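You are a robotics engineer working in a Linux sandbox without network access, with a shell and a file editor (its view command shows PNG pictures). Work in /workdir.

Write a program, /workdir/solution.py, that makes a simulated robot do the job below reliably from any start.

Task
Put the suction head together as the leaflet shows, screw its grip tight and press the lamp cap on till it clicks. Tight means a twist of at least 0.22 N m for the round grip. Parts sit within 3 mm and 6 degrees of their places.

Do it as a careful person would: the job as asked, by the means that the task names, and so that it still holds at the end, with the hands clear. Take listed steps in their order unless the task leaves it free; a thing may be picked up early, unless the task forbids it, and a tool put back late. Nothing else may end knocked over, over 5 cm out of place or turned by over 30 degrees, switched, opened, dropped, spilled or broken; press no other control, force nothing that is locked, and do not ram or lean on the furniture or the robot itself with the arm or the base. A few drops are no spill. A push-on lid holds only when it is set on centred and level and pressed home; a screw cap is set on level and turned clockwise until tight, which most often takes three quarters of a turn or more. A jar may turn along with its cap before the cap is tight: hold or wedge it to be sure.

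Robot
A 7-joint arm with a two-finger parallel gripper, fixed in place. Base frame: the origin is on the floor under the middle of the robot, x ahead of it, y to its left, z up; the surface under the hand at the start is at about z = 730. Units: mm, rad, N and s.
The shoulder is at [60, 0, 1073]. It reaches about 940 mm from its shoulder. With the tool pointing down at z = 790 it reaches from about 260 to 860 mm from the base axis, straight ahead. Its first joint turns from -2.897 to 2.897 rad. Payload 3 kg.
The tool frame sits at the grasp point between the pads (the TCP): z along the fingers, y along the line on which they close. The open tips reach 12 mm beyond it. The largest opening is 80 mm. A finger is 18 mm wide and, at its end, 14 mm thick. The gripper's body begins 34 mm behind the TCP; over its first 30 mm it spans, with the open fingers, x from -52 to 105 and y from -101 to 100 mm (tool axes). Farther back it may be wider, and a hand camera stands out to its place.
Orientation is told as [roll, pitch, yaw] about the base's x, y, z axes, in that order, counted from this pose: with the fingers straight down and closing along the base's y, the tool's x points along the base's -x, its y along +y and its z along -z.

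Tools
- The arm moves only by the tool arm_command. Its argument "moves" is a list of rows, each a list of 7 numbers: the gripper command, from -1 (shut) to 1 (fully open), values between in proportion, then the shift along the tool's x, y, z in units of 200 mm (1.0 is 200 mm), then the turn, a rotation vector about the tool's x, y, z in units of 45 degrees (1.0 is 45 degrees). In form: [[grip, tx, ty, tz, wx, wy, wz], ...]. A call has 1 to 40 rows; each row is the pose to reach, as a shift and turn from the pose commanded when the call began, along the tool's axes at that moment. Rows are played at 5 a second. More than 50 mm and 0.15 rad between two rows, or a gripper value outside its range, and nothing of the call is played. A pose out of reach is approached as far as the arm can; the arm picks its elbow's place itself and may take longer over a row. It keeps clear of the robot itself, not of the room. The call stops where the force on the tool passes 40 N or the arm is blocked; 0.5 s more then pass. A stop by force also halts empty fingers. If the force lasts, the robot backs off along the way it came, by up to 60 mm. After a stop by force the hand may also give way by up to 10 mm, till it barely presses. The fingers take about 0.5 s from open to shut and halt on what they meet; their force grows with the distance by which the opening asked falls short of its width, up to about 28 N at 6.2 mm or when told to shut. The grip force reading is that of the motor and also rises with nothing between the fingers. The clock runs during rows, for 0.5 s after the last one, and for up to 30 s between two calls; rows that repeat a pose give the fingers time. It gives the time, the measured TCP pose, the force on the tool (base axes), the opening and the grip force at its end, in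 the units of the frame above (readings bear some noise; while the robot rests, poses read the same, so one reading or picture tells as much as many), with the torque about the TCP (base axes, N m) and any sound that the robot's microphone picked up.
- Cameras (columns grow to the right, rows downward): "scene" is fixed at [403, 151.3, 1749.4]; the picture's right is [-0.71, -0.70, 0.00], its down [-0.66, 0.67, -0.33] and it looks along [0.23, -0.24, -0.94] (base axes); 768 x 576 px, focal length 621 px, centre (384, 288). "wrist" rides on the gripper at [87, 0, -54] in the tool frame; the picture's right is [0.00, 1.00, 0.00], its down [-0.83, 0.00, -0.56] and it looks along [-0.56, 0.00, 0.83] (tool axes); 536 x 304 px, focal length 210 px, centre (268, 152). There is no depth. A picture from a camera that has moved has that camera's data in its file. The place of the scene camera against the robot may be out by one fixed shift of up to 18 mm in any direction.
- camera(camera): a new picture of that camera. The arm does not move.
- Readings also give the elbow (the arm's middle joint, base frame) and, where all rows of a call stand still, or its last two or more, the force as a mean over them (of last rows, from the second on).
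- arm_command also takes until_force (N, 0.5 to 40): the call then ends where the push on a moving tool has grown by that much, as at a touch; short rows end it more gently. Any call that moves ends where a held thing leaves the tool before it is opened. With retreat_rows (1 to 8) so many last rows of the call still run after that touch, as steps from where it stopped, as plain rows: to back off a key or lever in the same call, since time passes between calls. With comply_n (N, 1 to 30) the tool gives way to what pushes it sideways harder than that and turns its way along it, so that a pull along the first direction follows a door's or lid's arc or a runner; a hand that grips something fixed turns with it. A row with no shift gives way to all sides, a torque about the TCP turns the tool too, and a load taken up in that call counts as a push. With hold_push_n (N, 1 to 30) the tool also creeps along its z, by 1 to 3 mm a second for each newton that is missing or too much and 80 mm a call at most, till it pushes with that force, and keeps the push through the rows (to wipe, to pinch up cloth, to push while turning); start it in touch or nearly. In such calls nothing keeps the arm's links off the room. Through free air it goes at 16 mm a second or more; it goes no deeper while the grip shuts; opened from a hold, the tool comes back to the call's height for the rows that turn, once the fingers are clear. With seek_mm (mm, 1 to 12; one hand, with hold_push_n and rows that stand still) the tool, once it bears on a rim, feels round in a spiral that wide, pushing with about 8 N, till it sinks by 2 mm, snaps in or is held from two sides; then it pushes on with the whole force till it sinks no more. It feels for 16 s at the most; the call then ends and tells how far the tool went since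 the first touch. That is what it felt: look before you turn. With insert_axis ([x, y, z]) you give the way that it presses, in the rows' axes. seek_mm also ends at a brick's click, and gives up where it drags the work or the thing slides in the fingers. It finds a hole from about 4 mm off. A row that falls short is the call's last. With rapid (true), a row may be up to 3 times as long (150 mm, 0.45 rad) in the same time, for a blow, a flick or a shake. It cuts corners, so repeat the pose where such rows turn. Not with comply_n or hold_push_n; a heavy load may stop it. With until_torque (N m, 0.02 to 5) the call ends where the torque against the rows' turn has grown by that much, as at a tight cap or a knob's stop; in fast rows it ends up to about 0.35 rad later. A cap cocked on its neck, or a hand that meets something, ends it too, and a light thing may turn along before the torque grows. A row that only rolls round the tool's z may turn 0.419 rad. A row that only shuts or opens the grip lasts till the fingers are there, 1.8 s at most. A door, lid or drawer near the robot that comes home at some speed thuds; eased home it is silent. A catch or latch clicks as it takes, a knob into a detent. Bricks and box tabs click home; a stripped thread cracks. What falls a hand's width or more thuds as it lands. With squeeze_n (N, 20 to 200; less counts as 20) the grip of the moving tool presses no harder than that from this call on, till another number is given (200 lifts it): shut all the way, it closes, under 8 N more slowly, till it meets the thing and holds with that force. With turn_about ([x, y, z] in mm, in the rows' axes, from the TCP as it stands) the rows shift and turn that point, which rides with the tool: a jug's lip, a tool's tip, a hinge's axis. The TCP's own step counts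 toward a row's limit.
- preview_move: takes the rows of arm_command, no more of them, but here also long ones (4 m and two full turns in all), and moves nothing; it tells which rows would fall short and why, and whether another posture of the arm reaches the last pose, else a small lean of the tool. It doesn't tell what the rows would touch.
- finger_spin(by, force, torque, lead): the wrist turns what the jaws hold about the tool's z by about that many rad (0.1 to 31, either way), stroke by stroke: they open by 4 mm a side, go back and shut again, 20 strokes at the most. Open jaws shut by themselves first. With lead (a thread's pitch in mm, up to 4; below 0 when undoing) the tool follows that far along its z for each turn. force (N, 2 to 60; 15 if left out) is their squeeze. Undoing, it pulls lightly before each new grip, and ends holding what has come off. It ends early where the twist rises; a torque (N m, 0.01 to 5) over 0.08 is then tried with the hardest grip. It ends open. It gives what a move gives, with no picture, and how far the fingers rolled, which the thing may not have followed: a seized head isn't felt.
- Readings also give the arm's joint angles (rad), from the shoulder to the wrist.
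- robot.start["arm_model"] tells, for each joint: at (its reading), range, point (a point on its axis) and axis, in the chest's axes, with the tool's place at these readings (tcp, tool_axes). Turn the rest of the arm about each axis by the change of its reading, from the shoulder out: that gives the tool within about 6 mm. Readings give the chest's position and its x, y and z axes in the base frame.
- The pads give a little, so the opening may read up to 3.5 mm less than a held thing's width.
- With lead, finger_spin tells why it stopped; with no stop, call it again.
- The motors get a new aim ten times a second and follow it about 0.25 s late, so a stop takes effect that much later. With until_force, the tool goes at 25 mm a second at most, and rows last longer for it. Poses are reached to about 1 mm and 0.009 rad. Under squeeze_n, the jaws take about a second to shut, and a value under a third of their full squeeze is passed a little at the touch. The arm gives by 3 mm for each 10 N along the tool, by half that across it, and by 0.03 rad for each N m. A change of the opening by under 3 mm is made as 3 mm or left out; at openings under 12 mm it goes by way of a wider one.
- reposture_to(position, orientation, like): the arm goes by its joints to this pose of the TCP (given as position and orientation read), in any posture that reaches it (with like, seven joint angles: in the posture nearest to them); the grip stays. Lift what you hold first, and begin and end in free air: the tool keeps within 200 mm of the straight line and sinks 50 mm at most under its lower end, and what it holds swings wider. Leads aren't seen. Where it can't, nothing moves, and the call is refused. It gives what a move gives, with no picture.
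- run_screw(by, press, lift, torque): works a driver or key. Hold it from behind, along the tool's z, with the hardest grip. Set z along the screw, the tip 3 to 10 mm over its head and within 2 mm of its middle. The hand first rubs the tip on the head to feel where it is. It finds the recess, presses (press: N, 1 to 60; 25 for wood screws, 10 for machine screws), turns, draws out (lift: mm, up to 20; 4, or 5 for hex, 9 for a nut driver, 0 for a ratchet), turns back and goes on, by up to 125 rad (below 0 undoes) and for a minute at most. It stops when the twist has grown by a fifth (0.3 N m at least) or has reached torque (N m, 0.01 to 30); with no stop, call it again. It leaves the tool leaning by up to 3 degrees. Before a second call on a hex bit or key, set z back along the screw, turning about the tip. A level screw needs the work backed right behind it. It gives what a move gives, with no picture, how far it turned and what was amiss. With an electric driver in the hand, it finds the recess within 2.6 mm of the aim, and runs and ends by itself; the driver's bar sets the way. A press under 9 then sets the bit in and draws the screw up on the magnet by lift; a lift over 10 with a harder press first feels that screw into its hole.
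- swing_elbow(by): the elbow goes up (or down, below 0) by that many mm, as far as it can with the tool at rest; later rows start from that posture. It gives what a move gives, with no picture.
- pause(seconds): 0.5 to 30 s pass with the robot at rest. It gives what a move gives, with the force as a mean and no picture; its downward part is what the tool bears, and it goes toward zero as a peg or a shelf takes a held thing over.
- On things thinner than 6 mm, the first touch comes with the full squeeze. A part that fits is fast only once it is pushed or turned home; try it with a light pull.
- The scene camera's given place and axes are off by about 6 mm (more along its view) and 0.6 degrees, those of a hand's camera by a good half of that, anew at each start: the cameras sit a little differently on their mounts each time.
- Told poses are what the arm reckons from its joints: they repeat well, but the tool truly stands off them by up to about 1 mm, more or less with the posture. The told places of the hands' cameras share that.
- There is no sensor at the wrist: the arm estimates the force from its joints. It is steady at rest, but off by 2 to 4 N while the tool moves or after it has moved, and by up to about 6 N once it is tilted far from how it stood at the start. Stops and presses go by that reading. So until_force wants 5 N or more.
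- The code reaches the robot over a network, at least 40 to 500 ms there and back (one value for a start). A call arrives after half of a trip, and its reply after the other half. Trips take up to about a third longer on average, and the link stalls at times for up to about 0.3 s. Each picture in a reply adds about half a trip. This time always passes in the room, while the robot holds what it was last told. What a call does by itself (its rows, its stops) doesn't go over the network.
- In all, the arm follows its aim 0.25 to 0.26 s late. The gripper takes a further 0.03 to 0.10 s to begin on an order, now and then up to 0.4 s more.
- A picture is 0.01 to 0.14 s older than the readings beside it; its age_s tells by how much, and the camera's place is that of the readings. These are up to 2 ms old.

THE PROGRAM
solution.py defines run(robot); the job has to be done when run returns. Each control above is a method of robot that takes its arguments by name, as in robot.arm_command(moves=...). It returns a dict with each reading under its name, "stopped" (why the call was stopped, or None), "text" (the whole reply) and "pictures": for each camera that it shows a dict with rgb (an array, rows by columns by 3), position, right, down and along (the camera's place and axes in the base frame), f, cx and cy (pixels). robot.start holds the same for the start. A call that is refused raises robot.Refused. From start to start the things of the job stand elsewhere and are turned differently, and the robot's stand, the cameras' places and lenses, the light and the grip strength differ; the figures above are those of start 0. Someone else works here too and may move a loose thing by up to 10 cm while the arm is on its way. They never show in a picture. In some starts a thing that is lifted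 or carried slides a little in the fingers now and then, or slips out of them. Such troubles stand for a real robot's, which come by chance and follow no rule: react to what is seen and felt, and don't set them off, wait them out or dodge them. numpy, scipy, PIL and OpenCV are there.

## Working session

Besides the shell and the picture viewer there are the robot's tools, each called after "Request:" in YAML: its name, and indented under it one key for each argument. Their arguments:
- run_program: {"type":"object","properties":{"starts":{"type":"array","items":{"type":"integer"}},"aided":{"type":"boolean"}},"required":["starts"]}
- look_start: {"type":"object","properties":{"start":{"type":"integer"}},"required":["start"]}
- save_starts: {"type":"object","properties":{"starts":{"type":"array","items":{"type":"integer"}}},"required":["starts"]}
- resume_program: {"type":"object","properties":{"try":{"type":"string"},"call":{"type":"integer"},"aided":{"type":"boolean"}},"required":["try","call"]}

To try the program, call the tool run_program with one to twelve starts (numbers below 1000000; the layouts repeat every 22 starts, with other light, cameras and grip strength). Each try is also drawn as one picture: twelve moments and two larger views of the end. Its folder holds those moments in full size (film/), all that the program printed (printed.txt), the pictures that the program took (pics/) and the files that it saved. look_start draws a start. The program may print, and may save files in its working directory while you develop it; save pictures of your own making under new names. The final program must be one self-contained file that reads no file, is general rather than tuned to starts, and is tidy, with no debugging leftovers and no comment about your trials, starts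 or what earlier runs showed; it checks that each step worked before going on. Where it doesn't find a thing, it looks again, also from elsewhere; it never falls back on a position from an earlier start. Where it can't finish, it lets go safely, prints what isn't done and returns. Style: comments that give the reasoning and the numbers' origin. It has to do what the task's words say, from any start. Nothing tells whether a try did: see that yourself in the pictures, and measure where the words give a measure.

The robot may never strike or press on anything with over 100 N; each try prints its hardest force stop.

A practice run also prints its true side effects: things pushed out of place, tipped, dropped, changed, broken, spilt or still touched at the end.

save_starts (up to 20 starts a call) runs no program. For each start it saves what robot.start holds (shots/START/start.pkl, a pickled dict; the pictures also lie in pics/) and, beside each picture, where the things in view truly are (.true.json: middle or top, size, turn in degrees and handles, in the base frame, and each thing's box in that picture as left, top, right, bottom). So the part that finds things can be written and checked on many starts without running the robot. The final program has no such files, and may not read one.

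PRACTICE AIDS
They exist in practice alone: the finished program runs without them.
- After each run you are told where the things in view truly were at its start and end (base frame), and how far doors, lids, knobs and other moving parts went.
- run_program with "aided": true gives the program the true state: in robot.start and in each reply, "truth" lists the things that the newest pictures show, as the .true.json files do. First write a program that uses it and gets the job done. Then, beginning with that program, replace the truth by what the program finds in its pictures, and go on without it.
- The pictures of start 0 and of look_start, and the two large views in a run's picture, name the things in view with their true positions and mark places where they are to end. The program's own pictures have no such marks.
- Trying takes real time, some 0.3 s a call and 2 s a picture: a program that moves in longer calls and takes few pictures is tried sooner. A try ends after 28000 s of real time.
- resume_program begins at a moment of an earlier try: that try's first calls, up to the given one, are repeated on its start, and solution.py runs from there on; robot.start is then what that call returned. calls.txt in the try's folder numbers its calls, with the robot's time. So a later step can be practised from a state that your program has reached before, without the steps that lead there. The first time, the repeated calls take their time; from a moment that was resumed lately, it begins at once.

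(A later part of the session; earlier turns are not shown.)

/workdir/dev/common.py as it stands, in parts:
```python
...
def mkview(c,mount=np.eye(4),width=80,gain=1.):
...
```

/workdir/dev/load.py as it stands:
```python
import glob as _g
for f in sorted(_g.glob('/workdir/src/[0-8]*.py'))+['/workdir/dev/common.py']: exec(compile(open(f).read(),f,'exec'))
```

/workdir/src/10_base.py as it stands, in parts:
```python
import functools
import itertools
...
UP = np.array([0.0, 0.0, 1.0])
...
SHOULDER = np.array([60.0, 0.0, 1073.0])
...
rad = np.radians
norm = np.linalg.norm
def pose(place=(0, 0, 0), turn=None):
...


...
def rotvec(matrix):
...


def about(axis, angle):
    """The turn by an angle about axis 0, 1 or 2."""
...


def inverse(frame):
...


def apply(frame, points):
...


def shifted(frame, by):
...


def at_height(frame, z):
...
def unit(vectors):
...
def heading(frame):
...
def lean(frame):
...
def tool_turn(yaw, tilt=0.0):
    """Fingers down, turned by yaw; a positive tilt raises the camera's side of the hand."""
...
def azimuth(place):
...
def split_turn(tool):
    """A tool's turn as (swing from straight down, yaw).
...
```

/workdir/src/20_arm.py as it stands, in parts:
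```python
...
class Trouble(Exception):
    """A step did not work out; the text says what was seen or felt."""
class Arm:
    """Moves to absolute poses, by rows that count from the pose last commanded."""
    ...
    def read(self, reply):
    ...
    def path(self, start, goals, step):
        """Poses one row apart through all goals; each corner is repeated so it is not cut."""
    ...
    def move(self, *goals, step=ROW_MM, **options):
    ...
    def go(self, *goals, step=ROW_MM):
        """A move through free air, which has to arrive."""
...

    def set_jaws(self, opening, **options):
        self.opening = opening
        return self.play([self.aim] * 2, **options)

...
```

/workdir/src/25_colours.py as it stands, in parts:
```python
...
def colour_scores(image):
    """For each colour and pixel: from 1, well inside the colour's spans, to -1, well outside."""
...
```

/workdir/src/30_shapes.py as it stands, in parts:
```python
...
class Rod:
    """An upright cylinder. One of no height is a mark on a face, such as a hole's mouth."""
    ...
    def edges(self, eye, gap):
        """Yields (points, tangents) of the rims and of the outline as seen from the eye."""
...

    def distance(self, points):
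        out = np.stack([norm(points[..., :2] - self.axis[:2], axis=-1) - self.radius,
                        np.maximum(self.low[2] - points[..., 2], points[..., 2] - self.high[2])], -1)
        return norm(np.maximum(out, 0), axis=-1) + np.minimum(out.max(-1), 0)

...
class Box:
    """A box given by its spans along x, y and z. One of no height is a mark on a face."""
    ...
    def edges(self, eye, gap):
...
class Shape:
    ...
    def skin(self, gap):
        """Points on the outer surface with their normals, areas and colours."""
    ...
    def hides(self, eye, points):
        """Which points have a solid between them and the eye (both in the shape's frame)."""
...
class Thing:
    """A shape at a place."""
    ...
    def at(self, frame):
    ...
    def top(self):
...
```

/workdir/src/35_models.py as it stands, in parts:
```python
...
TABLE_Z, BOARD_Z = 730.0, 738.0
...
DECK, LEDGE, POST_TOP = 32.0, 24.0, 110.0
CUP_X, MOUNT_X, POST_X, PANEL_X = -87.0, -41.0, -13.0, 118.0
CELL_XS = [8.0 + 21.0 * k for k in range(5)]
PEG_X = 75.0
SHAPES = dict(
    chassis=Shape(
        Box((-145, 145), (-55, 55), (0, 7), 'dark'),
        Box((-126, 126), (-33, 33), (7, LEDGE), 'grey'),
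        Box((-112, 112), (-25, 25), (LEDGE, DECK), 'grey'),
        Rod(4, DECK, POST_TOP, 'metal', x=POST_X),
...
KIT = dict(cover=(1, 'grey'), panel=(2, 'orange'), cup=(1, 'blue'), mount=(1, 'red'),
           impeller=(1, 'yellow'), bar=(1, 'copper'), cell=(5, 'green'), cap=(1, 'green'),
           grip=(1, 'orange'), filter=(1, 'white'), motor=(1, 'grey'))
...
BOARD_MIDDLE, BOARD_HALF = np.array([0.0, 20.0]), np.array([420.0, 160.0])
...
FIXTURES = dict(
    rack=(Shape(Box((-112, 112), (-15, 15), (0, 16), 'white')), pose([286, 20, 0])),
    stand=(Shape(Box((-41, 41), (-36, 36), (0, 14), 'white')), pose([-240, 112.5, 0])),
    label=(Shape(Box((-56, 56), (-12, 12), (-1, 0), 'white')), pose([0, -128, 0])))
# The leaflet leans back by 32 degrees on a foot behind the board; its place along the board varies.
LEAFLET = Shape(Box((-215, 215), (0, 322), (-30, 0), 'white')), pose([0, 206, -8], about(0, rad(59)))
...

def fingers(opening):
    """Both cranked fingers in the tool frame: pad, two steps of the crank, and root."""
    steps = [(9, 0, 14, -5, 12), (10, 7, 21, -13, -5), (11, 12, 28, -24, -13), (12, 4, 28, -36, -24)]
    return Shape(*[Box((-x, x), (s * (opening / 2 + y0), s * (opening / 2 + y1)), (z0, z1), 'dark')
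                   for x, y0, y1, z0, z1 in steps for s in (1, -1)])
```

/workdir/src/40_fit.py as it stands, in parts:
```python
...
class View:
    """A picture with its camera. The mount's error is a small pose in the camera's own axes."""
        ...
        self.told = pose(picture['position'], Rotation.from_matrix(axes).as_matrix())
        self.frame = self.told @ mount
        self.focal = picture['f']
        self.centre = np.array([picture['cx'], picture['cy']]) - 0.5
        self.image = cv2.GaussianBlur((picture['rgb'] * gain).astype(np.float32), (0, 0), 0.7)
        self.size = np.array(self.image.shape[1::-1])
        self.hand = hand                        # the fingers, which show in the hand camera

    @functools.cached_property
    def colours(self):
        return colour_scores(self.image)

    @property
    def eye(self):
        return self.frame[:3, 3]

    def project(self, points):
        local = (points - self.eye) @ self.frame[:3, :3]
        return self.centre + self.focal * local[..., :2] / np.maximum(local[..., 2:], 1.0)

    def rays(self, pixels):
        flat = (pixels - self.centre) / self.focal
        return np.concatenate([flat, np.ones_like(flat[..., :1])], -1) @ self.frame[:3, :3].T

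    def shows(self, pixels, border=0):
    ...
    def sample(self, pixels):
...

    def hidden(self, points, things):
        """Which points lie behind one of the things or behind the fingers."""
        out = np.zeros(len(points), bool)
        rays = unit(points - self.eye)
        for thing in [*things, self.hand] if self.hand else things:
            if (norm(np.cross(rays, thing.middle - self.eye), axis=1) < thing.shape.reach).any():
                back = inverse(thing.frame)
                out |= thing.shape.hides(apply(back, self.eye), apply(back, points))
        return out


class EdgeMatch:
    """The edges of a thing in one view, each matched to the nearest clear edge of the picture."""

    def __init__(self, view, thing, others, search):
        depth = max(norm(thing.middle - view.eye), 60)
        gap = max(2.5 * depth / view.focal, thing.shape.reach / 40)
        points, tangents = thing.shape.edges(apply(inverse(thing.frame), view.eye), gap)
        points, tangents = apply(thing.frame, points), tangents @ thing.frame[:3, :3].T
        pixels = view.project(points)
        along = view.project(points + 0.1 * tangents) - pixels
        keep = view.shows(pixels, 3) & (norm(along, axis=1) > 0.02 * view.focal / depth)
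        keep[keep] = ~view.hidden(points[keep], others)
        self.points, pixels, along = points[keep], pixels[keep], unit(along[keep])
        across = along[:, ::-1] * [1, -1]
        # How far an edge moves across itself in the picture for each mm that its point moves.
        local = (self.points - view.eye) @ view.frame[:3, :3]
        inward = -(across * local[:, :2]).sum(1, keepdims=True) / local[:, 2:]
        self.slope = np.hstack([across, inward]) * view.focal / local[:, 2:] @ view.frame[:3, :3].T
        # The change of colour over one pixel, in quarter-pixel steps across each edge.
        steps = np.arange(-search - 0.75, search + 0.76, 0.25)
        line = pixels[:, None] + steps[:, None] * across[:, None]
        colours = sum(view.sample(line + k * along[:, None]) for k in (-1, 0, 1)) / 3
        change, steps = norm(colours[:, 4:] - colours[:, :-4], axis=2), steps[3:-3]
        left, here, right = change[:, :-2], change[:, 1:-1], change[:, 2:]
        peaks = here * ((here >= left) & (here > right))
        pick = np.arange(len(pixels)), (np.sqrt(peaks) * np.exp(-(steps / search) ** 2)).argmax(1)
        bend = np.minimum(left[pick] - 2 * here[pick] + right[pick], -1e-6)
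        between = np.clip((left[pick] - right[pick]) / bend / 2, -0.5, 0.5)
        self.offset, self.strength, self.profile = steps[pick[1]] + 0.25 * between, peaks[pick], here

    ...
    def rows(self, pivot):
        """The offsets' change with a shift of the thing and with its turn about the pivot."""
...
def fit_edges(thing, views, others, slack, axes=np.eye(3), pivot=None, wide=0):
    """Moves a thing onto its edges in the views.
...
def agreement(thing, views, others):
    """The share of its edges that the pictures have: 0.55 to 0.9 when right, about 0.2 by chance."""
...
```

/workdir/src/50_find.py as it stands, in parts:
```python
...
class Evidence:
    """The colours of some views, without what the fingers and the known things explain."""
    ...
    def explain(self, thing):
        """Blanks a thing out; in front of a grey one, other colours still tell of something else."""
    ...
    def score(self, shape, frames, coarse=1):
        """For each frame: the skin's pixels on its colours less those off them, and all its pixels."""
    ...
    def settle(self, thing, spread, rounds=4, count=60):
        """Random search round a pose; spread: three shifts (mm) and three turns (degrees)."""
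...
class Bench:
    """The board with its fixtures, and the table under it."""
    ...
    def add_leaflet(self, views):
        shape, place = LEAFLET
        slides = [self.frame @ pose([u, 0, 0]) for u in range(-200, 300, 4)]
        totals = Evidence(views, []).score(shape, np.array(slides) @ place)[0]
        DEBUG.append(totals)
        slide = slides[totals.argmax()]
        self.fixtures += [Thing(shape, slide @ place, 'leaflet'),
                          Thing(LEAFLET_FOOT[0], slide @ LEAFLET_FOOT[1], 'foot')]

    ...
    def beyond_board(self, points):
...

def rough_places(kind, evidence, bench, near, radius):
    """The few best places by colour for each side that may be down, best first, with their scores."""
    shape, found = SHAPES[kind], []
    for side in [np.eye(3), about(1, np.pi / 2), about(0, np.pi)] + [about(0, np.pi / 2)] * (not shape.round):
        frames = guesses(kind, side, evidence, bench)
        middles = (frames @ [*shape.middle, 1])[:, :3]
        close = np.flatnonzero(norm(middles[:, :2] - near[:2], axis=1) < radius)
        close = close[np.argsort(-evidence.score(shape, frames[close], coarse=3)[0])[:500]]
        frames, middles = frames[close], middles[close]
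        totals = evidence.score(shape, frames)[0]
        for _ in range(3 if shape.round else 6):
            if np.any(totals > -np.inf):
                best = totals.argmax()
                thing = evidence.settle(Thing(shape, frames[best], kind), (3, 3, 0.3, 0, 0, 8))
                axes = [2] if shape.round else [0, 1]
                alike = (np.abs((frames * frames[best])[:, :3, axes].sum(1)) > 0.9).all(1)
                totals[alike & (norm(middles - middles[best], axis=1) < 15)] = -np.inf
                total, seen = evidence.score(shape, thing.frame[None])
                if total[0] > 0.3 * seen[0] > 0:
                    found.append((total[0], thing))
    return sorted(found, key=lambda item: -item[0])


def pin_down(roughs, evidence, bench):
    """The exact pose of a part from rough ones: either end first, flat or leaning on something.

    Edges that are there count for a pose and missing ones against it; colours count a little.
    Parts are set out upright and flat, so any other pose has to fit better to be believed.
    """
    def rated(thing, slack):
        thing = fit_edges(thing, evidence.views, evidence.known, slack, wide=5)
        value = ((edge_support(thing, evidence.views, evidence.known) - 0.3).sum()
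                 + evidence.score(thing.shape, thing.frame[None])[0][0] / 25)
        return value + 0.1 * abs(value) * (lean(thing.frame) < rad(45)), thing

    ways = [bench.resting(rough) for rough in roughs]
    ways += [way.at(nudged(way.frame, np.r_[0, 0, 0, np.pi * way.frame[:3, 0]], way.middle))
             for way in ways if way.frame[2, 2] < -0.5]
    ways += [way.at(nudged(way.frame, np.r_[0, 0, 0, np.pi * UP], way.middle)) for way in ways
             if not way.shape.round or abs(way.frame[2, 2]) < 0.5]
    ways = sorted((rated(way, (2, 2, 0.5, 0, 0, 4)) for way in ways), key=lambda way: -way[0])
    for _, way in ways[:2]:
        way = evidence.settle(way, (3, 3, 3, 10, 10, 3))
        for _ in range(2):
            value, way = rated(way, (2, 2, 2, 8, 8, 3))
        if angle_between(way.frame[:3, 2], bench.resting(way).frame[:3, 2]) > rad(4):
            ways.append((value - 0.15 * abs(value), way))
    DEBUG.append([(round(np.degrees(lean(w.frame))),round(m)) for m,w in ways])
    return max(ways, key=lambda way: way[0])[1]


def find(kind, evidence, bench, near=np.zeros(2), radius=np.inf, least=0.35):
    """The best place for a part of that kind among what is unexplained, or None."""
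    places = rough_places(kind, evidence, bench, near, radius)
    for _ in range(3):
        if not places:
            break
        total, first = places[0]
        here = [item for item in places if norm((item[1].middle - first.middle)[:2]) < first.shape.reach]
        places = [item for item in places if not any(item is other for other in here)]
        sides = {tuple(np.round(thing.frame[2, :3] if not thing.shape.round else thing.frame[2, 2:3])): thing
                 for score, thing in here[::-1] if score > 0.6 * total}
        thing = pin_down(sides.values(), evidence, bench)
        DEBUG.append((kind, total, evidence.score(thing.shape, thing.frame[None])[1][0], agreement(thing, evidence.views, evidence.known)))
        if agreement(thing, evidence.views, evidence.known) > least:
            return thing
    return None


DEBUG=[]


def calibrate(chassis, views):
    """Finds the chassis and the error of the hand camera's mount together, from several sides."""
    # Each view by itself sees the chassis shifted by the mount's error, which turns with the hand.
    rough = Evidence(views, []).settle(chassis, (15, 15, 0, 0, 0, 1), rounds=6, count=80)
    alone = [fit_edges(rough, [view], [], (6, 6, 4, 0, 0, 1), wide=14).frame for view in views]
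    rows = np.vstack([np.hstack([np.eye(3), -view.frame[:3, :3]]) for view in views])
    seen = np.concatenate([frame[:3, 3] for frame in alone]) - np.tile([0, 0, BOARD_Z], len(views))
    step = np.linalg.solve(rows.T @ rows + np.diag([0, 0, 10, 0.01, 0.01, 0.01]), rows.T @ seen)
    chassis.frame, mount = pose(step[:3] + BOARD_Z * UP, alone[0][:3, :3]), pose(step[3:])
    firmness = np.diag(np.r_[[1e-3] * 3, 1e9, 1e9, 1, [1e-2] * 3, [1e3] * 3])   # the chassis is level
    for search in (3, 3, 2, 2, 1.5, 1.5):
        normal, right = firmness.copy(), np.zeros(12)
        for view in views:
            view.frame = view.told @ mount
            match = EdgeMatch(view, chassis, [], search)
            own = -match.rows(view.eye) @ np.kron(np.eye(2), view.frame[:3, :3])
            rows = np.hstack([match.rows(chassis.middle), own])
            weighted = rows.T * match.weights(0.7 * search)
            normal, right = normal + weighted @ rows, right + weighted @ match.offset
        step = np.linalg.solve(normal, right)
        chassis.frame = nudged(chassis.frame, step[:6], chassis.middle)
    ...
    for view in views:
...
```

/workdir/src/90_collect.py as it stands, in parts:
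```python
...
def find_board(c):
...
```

```bash
cd /workdir; python3 - <<'E'
s=open('src/50_find.py').read()
s=s.replace("def rough_places(kind, evidence, bench, near, radius):","def rough_places(kind, evidence, bench, near, radius, hints):")
s=s.replace('''    shape, found = SHAPES[kind], []
''','''    shape = SHAPES[kind]
    found = [Thing(shape, frame, kind) for frame in hints]
''')
s=s.replace('''                thing = evidence.settle(Thing(shape, frames[best], kind), (3, 3, 0.3, 0, 0, 8))
''','''                found.append(evidence.settle(Thing(shape, frames[best], kind), (3, 3, 0.3, 0, 0, 8)))
''')
a=s.index("                total, seen = evidence.score(shape, thing.frame[None])"); b=s.index("def pin_down")
s=s[:a]+'''    totals, seen = evidence.score(shape, np.reshape([thing.frame for thing in found], (-1, 4, 4)))
    return [(totals[n], found[n]) for n in np.argsort(-totals) if totals[n] > 0.3 * seen[n] > 0]


'''+s[b:]
s=s.replace("radius=np.inf, least=0.35):","radius=np.inf, hints=(), least=0.35):").replace("rough_places(kind, evidence, bench, near, radius)\n","rough_places(kind, evidence, bench, near, radius, hints)\n")
s=s.replace("        DEBUG.append(totals)\n","")
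s=s.replace("    DEBUG.append([(round(np.degrees(lean(w.frame))),round(m)) for m,w in ways])","    dbg('   ways', ways[0][1].kind, [(round(np.degrees(lean(w.frame))),round(m)) for m,w in ways])")
s=s.replace("        DEBUG.append((kind, total, evidence.score(thing.shape, thing.frame[None])[1][0], agreement(thing, evidence.views, evidence.known)))","        dbg('  find', kind, thing, total, agreement(thing, evidence.views, evidence.known))")
s=s.replace("DEBUG=[]\n\n\n","")
s=s.replace('''def calibrate(chassis, views):''','''def find_board(picture):
    """The board's pose in the scene camera's picture, good to 30 mm, or None."""
    view = View(picture)
    xs, ys = np.meshgrid(np.arange(-200, 1200, 4.0), np.arange(-1000, 1200, 4.0))
    pixels = view.project(np.stack([xs, ys, 0 * xs + BOARD_Z], -1))
    teal = (colour_scores(view.sample(pixels))[COLOUR['board']] > -0.2) & view.shows(pixels)
    teal = cv2.morphologyEx(teal.astype(np.uint8), cv2.MORPH_OPEN, np.ones((5, 5)))
    _, labels, stats, _ = cv2.connectedComponentsWithStats(teal)
    teal = (teal > 0) & (stats[labels, cv2.CC_STAT_AREA] > 300)     # the arm may cut it in pieces
    if not teal.any():
        return None
    middle, size, angle = cv2.minAreaRect(np.stack([xs[teal], ys[teal]], 1).astype(np.float32))
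    turn = about(2, rad(angle + 90 * (size[0] < size[1])))
    if turn[:2, 1] @ middle < 0:                # its y axis points away from the robot
        turn = turn @ about(2, np.pi)
    dbg('board', middle, size, angle)
    whole = np.abs(np.sort(size)[::-1] - 2 * BOARD_HALF).max() < 100
    return pose([*middle, BOARD_Z], turn) @ pose([*-BOARD_MIDDLE, 0]) if whole else None


def white_balance(picture):
    """The gains that bring the board in this picture to BOARD_RGB."""
    image = View(picture).image
    return BOARD_RGB / np.median(image[colour_scores(image)[COLOUR['board']] > -0.5], 0)


def calibrate(chassis, views):''')
open('src/50_find.py','w').write(s)

s=open('src/30_shapes.py').read()
s=s.replace('''    def distance(self, points):
        return np.min([s.distance''','''    @functools.cached_property
    def crust(self):
        """Points all over the surface and close together on the edges, to test for clashes."""
        rims = [points for solid in self.solids for points, _ in solid.edges(solid.low + 99 * UP, 3)]
        return np.vstack([self.skin(7 + self.reach // 60)[0], *rims])

    def distance(self, points):
        return np.min([s.distance''')
open('src/30_shapes.py','w').write(s)

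s=open('src/35_models.py').read()
s=s.replace('''def fingers(opening):''','''# Where the jaws may take each part: the span of its height, and the turns (degrees) of the line
# of closing from the part's y axis, each with the width that the jaws then meet.
HOLDS = dict(
    cup=((2, 42), {0: 42}), mount=((2, 28), {0: 38}), motor=((2, 38), {0: 30}),
    filter=((44.5, 55), {0: 35}), impeller=((0, 13), {0: 40}), cell=((2, 63.5), {0: 18}),
    grip=((8, 52), {0: 36}), cap=((0, 13), {0: 16}), bar=((0, 13), {0: 27, 180: 27}),
    cover=((40, 68), {0: 58, 180: 58}), panel=((45, 80), {90: 8, 270: 8, 0: 58, 180: 58}))

# The leaflet's steps: the part, its place along the chassis, the height of its foot when it is
# home and when it first meets its seat, and the part that it goes into, if not the chassis.
Step = collections.namedtuple('Step', 'kind x home mouth host', defaults=[None])
STEPS = [Step('mount', MOUNT_X, 17, DECK), Step('cup', CUP_X, 17, DECK),
         Step('motor', MOUNT_X, 20, 45, 'mount'), Step('filter', CUP_X, 20, 59, 'cup'),
         Step('impeller', MOUNT_X, 58, 76, 'motor'),
         *[Step('cell', x, 17, DECK) for x in CELL_XS], Step('bar', CELL_XS[2], 74, 82),
         Step('panel', -PANEL_X, 7, LEDGE), Step('panel', PANEL_X, 7, LEDGE),
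         Step('cover', 0, LEDGE, 92), Step('grip', POST_X, 92, POST_TOP),
         Step('cap', PEG_X, 92, 99, 'cover')]

# The hand in the tool frame: its palm widens in steps toward the wrist; beside it are a plug's
# box and, on a stalk, the camera, which sits at EYE and looks along GAZE.
PALM = [Box((-x, x), (-102, 102), zs, 'white')
        for x, zs in ((19.5, (-34, -44)), (22, (-44, -54)), (27, (-54, -88)), (33, (-88, -107)))]
PALM += [Rod(48, -260, -107, 'white'), Box((-52, -20), (-18, 18), (-44, -80), 'dark'),
         Box((66, 105), (-22, 22), (-34, -76), 'dark'), Box((25, 75), (-15, 15), (-60, -95), 'dark')]
EYE, GAZE = np.array([87.0, 0.0, -54.0]), np.array([-0.562, 0.0, 0.827])
PAD_HALF, PAD_BACK, PAD_TIP = 9.0, -5.0, 12.0


@functools.lru_cache
def hand(opening):
    return Shape(*fingers(opening).solids, *PALM)


def fingers(opening):''')
s=s.replace("steps = [(9, 0, 14, -5, 12), (10, 7, 21, -13, -5), (11, 12, 28, -24, -13), (12, 4, 28, -36, -24)]","steps = [(PAD_HALF, 0, 14, PAD_BACK, PAD_TIP), (10, 7, 21, -13, -5),\n             (11, 12, 28, -24, -13), (12, 4, 28, -36, -24)]")
open('src/35_models.py','w').write(s)
s=open('src/10_base.py').read()
s=s.replace("import functools","import collections\nimport functools")
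s+='''

def within_reach(tool):
    """A quick test ahead of the robot's own: the arm's stretch, and the last joint's range."""
    wrist = tool[:3, 3] - 207 * tool[:3, 2] - SHOULDER      # the last link is 207 long, 88 off its axis
    along = wrist @ tool[:3, 2]
    stretch = np.hypot(along, norm(wrist - along * tool[:3, 2]) - 88)
    return stretch < 705 and abs(split_turn(tool)[1] - azimuth(tool[:3, 3]) - rad(45)) < rad(150)
'''
open('src/10_base.py','w').write(s)
s=open('src/20_arm.py').read()
s=s.replace('''    def set_jaws(''','''    def reaches(self, *goals):
        """Asks the robot whether it can get through these poses from where it stands."""
        poses = self.path(self.aim, goals, step=150)
        stride = len(poses) // 20 + 1
        reply = self.robot.preview_move(moves=self.rows(poses[::-stride][::-1]))
        dbg('   preview', reply['text'][:200]) if reply.get('would fall short') else None
        return not reply.get('would fall short')

    def arrive(self, goal):
        """Moves there, then takes out the millimetre or so by which the arm misses its aim."""
        self.go(goal)
        for _ in range(3):
            miss = inverse(self.pose) @ goal
            if norm(miss[:3, 3]) < 0.15 and norm(rotvec(miss)) < 0.002:
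                break
            self.go(self.aim @ miss)

    def slide(self, by, **options):
        """A straight move from the present aim, which keeps the corrections made by arrive."""
        return self.move(shifted(self.aim, by), **options)

    def set_jaws(''')
open('src/20_arm.py','w').write(s)
E
cat > src/60_plan.py <<'E'


# ----------------------------------------------------------------------------------------------
# Planning: where the hand can take a part and set it down without touching anything else
# ----------------------------------------------------------------------------------------------

# in_part: the tool's pose in the part's frame; pitch: its tilt from the part's axis.
Grasp = collections.namedtuple('Grasp', 'cost in_part width pitch')


class Room:
    """Everything that is in the hand's way."""

    def __init__(self, bench, things):
        self.bench = bench
        self.points = np.vstack([apply(thing.frame, thing.shape.crust) for thing in things])

    def gap(self, tool, opening):
        """The least distance from the hand to a thing; above the board 1 mm counts as 4."""
        shape = hand(round(opening))
        corners = apply(tool, shape.corners)
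        near = ((self.points > corners.min(0) - 15) & (self.points < corners.max(0) + 15)).all(1)
        local = apply(inverse(tool), self.points[near])
        floors = np.where(self.bench.beyond_board(corners) < 12, 0, TABLE_Z - BOARD_Z)
        above = (corners[:, 2] - floors - self.bench.frame[2, 3]).min()
        if above < 0:
            return above
        return min(4 * above, shape.distance(local).min(initial=15))


def awkwardness(tool):
    """A cost for the hand's attitude: upright, with the last joint near its middle, is best."""
    tip, yaw = split_turn(tool)
    twist = abs(yaw - azimuth(tool[:3, 3]) - rad(30))
    return 3 * norm(tip) + 8 * abs(tool[2, 1]) + 0.3 * twist + 3 * max(0, twist - rad(125))


def ways_to_hold(kind, pitches):
    """Yields (cost, height on the part's axis, how far toward the tips that point lies, pitch)."""
    (low, high), _ = HOLDS[kind]
    axis = np.arange(low, high, 0.5)
    for pitch in pitches:
        for depth in (0,) if abs(pitch) < rad(27) else (0, 4, 7, 9, 10.5):
            for height in np.arange(high + 4.5, max(low, high - 40), -2):
                x, z = (axis - height) * np.sin(pitch), depth - (axis - height) * np.cos(pitch)
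                touch = 0.5 * ((np.abs(x) < PAD_HALF) & (z > PAD_BACK) & (z < PAD_TIP)).sum()
                if touch >= min(8, (high - low) / 2):       # a shorter line of touch lets it swivel
                    yield (17 - touch) / 4 + abs(high - 7 - height) / 25, height, depth, pitch


def grasps(part):
    """All grasps of a part as it stands or lies, with the hand at most 52 degrees off upright."""
    turn = part.frame[:3, :3]
    widths = HOLDS[part.kind][1]
    if part.shape.round:                        # any turn will do; start with the jaws level
        first = np.degrees(np.arctan2(turn[2, 1], turn[2, 0]))
        widths = {first + spin: widths[0] for spin in range(0, 360, 15)}
    out = []
    for spin, width in widths.items():
        axes = {pitch: tool_turn(rad(spin), pitch) for pitch in rad(np.arange(-180, 180, 7.5))}
        pitches = [p for p, a in axes.items() if turn[2] @ a[:, 2] < -np.cos(rad(53))]
        if abs(turn[2] @ axes[0][:, 1]) < np.sin(rad(26)):
            for cost, height, depth, pitch in ways_to_hold(part.kind, pitches):
                in_part = pose(height * UP - depth * axes[pitch][:, 2], axes[pitch])
                out.append(Grasp(cost + width / 60, in_part, width, pitch))
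    return out


def spins(kind):
    """The turns about its own axis that leave a part as good as it was."""
    count = 24 if SHAPES[kind].round else 1 if kind == 'cover' else 2
    return [pose(turn=about(2, 2 * np.pi * k / count)) for k in range(count)]


def set_downs(kind, place, in_part, width, room):
    """The clear poses of the tool that put a held part at a place, as (cost, tool), best first."""
    tools = [tool for tool in (place @ spin @ in_part for spin in spins(kind)) if within_reach(tool)]
    gaps = [room.gap(tool, width + RELEASE) for tool in tools]
    rated = [(awkwardness(tool) + 6 / gap, tool) for tool, gap in zip(tools, gaps) if gap > 1.4]
    return sorted(rated, key=lambda item: item[0])


RELEASE = 9.0                                   # the jaws open by this much to let go


def best_grasps(part, room, onward):
    """Yields (grasp, opening) for clear grasps in reach, best first.

    onward gives the cost of setting the part down from a grasp, or None if that can't be done.
    Costs only grow as the slower tests are made, so a heap gives the best one early.
    """
    own = Room(room.bench, [part])
    heap = [(grasp.cost + 3 * abs(grasp.pitch), n, 0, grasp, 0) for n, grasp in enumerate(grasps(part))]
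    heapq.heapify(heap)
    while heap:
        cost, n, tests, grasp, opening = heapq.heappop(heap)
        tool, extra = part.frame @ grasp.in_part, None
        if tests == 0 and within_reach(tool):
            extra = awkwardness(tool)
        elif tests == 1:
            for spare in (18, 9):               # a narrow opening fits between close neighbours
                opening = min(grasp.width + spare, Arm.FULL)
                gap = min(room.gap(tool, opening), 3 * own.gap(tool, opening))
                if gap > 2 + spare / 6:
                    extra = 10 / gap + 9 / spare
                    break
        elif tests == 2:
            extra = onward(grasp)
        elif tests == 3:
            yield grasp, opening
        if extra is not None:
            heapq.heappush(heap, (cost + extra, n, tests + 1, grasp, opening))
E
sed -i 's/^import functools/import functools\nimport heapq/' src/10_base.py
cat > src/70_shop.py <<'E'


# ----------------------------------------------------------------------------------------------
# Keeping track of the things on the bench, and moving the hand over them
# ----------------------------------------------------------------------------------------------

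class Station:
    def __init__(self, robot):
        self.arm = Arm(robot)
        self.mount, self.gain = np.eye(4), 1.0  # the hand camera's errors of place and colour
        self.bench = self.chassis = None
        self.loose, self.built = [], {}         # parts on the bench; parts in place, by their step
        self.held = None                        # the part in the jaws, posed in the tool frame

    # What is where

    def things(self, *but):
        return [thing for thing in [*self.bench.fixtures, self.chassis, *self.built.values(), *self.loose]
                if not any(thing is other for other in but)]

    def room(self, *but):
        return Room(self.bench, self.things(*but))

    def carried(self, tool=None):
        """The held part in the base frame, as a list of one or none."""
        tool = self.arm.pose if tool is None else tool
        return [self.held.at(tool @ self.held.frame)] if self.held else []

    def missing(self):
        have = [thing.kind for thing in [*self.loose, *self.built.values(), *self.carried()]]
        return [kind for kind, (count, _) in KIT.items() for _ in range(count - have.count(kind))]

    # Moving

    def free_height(self, tool):
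        """The TCP's height at which the hand and its load pass 14 mm over all but the leaflet."""
        ceiling = max(thing.top for thing in self.things() if thing.kind != 'leaflet') + 14
        lowest = min(thing.bottom for thing in [Thing(hand(80), tool), *self.carried(tool)])
        return tool[2, 3] + ceiling - lowest

    def route(self, goal):
        """Straight up, across and straight down; by way of the chassis if the leaflet is between."""
        start = self.arm.aim
        if norm((goal - start)[:2]) < 0.5:
            return [goal]
        height = max(self.free_height(tool) for tool in [start, *self.arm.path(start, [goal], 200)])
        stops = [at_height(tool, max(height, tool[2, 3])) for tool in (start, goal)]
        leaflets = [thing for thing in self.bench.fixtures if thing.kind == 'leaflet']
        if leaflets:
            room = Room(self.bench, leaflets)
            if min(room.gap(tool, 80) for tool in self.arm.path(stops[0], stops[1:], 40)) < 8:
                middle = self.bench.frame[:3, 3] * [1, 1, 0] + height * UP
                stops[1:1] = [pose(middle, tool[:3, :3]) for tool in stops]
        return stops + [goal]

    def travel(self, goal):
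        self.arm.go(*self.route(goal))

    def can_travel(self, *goals):
        return self.arm.reaches(*self.route(goals[0]), *goals[1:])

    # Looking

    def view(self):
        picture = self.arm.picture('wrist')
        jaws = Thing(fingers(max(self.arm.width, 0)), self.arm.pose)
        return View(picture, self.mount, jaws, self.gain)

    def look_at(self, point, distance, yaw, tilt=0.0, part=None):
        """A picture of a point from about that side, or from the nearest side that shows it."""
        others = self.things(part)
        spots = apply(part.frame, part.shape.corners) if part else point[None]
        options = []
        for turn, tip in itertools.product(range(-150, 151, 25), (15, 0, -15, -30)):
            axes = tool_turn(yaw + rad(turn), tilt + rad(tip))
            tool = pose(point - axes @ (EYE + distance * GAZE), axes)
            gaze = axes @ GAZE
            tool = shifted(tool, gaze / gaze[2] * max(self.free_height(tool) - tool[2, 3], 0))
            if within_reach(tool):
                options.append((abs(turn) / 40 + abs(tip) / 12, tool))
        options = [(cost + 8 * hidden(apply(tool, EYE), spots, others).mean() * bool(part), tool)
                   for cost, tool in options]
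        room = self.room()
        for _, tool in sorted(options, key=lambda option: option[0])[:25]:
            if room.gap(tool, 80) > 10 and self.can_travel(tool):
                self.travel(tool)
                return self.view()
        raise Trouble('there is no place in reach from which to look')

    def set_up(self):
        """Finds the board, then the chassis and the hand camera's errors, then the parts."""
        picture = self.arm.robot.start['pictures']['scene']
        for side in (1, -1, 0):                 # if the arm hides the board, it steps aside
            frame = find_board(picture)
            if frame is not None:
                break
            self.arm.go(pose([300, 300 * side, 1050], tool_turn(side * 0.9)))
            picture = self.arm.picture('scene')
        else:
            raise Trouble('the board is not to be seen')
        yaw = heading(frame) + np.pi / 2
        for attempt in range(3):
            self.bench, self.chassis = Bench(frame), Thing(SHAPES['chassis'], frame, 'chassis')
            self.arm.set_jaws(Arm.FULL)
            deck, more = apply(frame, DECK * UP), 20 * attempt
            # The three sides tell the camera's error, which turns with the hand, from the chassis's.
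            views = [self.look_at(deck, distance + more, yaw + rad(turn), rad(tilt)) for distance, turn, tilt
                     in ((310, 0, 20), (215, 0, 30), (220, -75, 0), (220, 75, 0))]
            balance = white_balance(views[0].image)
            self.gain = self.gain * balance
            for view in views:
                view.image *= balance
            self.mount = calibrate(self.chassis, views)
            dbg('mount', self.mount, 'chassis', self.chassis, [agreement(self.chassis, [view], []) for view in views])
            if min(agreement(self.chassis, [view], []) for view in views) > 0.55:
                self.bench = Bench(self.chassis.frame)
                return self.survey(views)
        raise Trouble('the chassis is not to be seen')

    def survey(self, views=()):
        """Looks over the whole bench, then from other places as long as a part is missing."""
        self.arm.set_jaws(Arm.FULL)
        views, yaw = list(views), heading(self.bench.frame) + np.pi / 2
        tours = [[(-330, -110, 0), (-330, 110, 0), (0, 110, 0), (330, 110, 0), (330, -130, 0), (0, -160, 0)],
                 [(-180, -200, 50), (-380, 0, 60), (-240, 200, 30), (200, 140, -30), (400, 0, -60), (200, -220, -50)],
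                 [(-130, 0, -90), (-300, 100, -70), (0, 40, 180), (300, 100, 90), (130, 0, 90), (0, -250, 0)]]
        for tour in tours:
            views += [self.look_at(apply(self.bench.frame, [u, v, 0]), 310, yaw + rad(turn), rad(15))
                      for u, v, turn in tour]
            if len(self.bench.fixtures) == len(FIXTURES):
                self.bench.add_leaflet(views)
            self.review(views)
            if not self.missing():
                break

    def review(self, views, wanted=None):
        """Checks the loose parts that the views show well; finds anew those that are not there.

        The wanted part is always found anew. Returns the parts that were found.
        """
        gone = [wanted] if wanted else []
        for part in self.loose:
            others = self.things(part)
            clear = [view for view in views if view.shows_well(part, others)]
            if part is not wanted and clear:
                seen = fit_edges(part, clear, others, (2, 2, 0.3, 0, 0, 2), wide=4)
                if agreement(seen, clear, others) < 0.35:
                    dbg('  gone', part, agreement(seen, clear, others))
                    gone.append(part)
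        self.loose = [part for part in self.loose if not any(part is other for other in gone)]
        evidence, found = Evidence(views, self.things()), []
        for kind in self.missing():
            hints = [part.frame for part in gone if part.kind == kind]
            hints += [self.bench.frame @ pose(slot) for slot in PANEL_SLOTS if kind == 'panel']
            part = find(kind, evidence, self.bench, hints=hints)
            if part:
                evidence.explain(part)
                found.append(part)
        self.loose += found
        dbg_views('review', views if len(views) < 4 else [], found, self.things())
        return found

    def locate(self, kind):
        """The nearest loose part of a kind, with its pose from two close pictures just taken."""
        self.arm.set_jaws(Arm.FULL)
        for attempt in range(5):
            if kind in self.missing():
                self.survey()
            parts = [part for part in self.loose if part.kind == kind]
            if not parts:
                continue
            # Upright parts first: each one gone leaves more room for turning the others.
            part = min(parts, key=lambda p: norm(p.middle - self.chassis.middle) + 999 * lean(p.frame))
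            yaw = azimuth(part.middle) + rad(40) * attempt
            views = [self.look_at(part.middle, 170 + part.shape.reach / 2, yaw + rad(turn), part=part)
                     for turn in (-35, 45)]
            for seen in self.review(views, part):
                if seen.kind == kind and norm(seen.middle - part.middle) < 25:
                    return seen
        raise Trouble(f'no {kind} is to be found')

    def check_chassis(self, view):
        """The jig is loose on the board, so it is measured again and what it bears goes with it."""
        others = self.things(self.chassis) + self.carried()
        seen = fit_edges(self.chassis, [view], others, (0.7, 0.7, 0.4, 0, 0, 0.3))
        if agreement(seen, [view], others) < 0.55:
            shoved = fit_edges(self.chassis, [view], others, (5, 5, 0.4, 0, 0, 2), wide=14)
            seen = max(seen, shoved, key=lambda thing: agreement(thing, [view], others))
        dbg('  chassis', inverse(self.bench.frame) @ seen.frame, agreement(seen, [view], others))
        if agreement(seen, [view], others) > 0.35:
            for part in self.built.values():
                part.frame = seen.frame @ inverse(self.chassis.frame) @ part.frame
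            self.chassis.frame = seen.frame
E
python3 - <<'E'
s=open('/workdir/src/40_fit.py').read()
a=s.index("    def hidden(self"); b=s.index("class EdgeMatch")
s=s[:a]+'''    def sees(self, points, things):
        """Which points are in the picture, and neither behind a thing nor behind the fingers."""
        seen = self.shows(self.project(points), 3)
        seen[seen] = ~hidden(self.eye, points[seen], [*things, self.hand] if self.hand else things)
        return seen

    def shows_well(self, thing, others):
        corners = apply(thing.frame, thing.shape.corners)
        return norm(thing.middle - self.eye) < 330 and self.sees(corners, others).mean() > 0.75


'''+s[b:]
s=s.replace("keep = view.shows(pixels, 3) & (norm(along, axis=1) > 0.02 * view.focal / depth)\n        keep[keep] = ~view.hidden(points[keep], others)\n","keep = view.sees(points, others) & (norm(along, axis=1) > 0.02 * view.focal / depth)\n")
open('/workdir/src/40_fit.py','w').write(s)
s=open('/workdir/src/30_shapes.py').read()
s+='''

def hidden(eye, points, things):
    """Which points lie behind one of the things, as seen from the eye."""
    out = np.zeros(len(points), bool)
    rays = unit(points - eye)
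    for thing in things:
        if (norm(np.cross(rays, thing.middle - eye), axis=1) < thing.shape.reach).any():
            back = inverse(thing.frame)
            out |= thing.shape.hides(apply(back, eye), apply(back, points))
    return out
'''
open('/workdir/src/30_shapes.py','w').write(s)
s=open('/workdir/src/50_find.py').read()
s=s.replace('''def white_balance(picture):''','''def white_balance(image):''').replace("    image = View(picture).image\n","")
open('/workdir/src/50_find.py','w').write(s)
s=open('/workdir/src/35_models.py').read()
s=s.replace("# The leaflet leans","PANEL_SLOTS = [(-270, 112.5, 0), (-210, 112.5, 0)]                             # in the stand\n# The leaflet leans")
open('/workdir/src/35_models.py','w').write(s)
E
cat > dev/t_depth.py <<'E'
exec(open('dev/load.py').read())
L=pickle.load(open('runs/005_start0/log.pkl','rb')); M,CH=pickle.load(open('dev/cal.pkl','rb'))[0]
V=[mkview(c,M,c['w']) for c in L[:11]]
for x,r in ((CUP_X,21.4),(MOUNT_X,19.4),(8,9.3),(50,9.3)):
    out=[]
    for z in np.arange(8,27,1.):
        ring=Rod(r,z,z,'dark',x=x); p=apply(CH,ring.axis+r*ring.ring(80)+z*UP); sc=[]
        for v in V:
            e=apply(inverse(CH),v.eye); q=apply(inverse(CH),p); top=q+(e-q)*((32-z)/(e[2]-z)); k=(norm(top[:,:2]-[x,0],axis=1)<r-3)&v.sees(p,[])
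            if k.sum(): 
                u=v.project(p[k]); d=unit(v.project(p[k]+UP)-u); sc+=list(norm(v.sample((u+.7*d)[None])-v.sample((u-.7*d)[None]),axis=2)[0])
        out.append(round(float(np.mean(sc)),1) if sc else 0)
    print(x,out)
E
python3 dev/t_depth.py
```

```text
-87.0 [3.9, 4.1, 4.7, 5.5, 6.8, 9.4, 12.6, 13.2, 9.9, 6.1, 3.6, 2.8, 2.5, 2.7, 2.7, 2.7, 3.2, 3.6, 3.2]
-41.0 [3.8, 4.2, 4.9, 6.1, 7.8, 10.3, 12.8, 12.4, 9.2, 5.4, 3.3, 2.6, 2.6, 2.8, 2.6, 2.3, 2.3, 2.2, 2.2]
8 [2.3, 2.1, 1.7, 2.5, 4.2, 6.8, 9.0, 9.5, 8.1, 5.6, 3.8, 3.4, 3.9, 4.2, 3.5, 2.6, 2.5, 2.2, 1.9]
50 [4.9, 6.6, 8.3, 10.1, 12.4, 15.1, 17.3, 16.2, 11.3, 6.5, 3.3, 2.2, 2.1, 2.2, 2.6, 2.6, 2.7, 2.7, 2.6]
```

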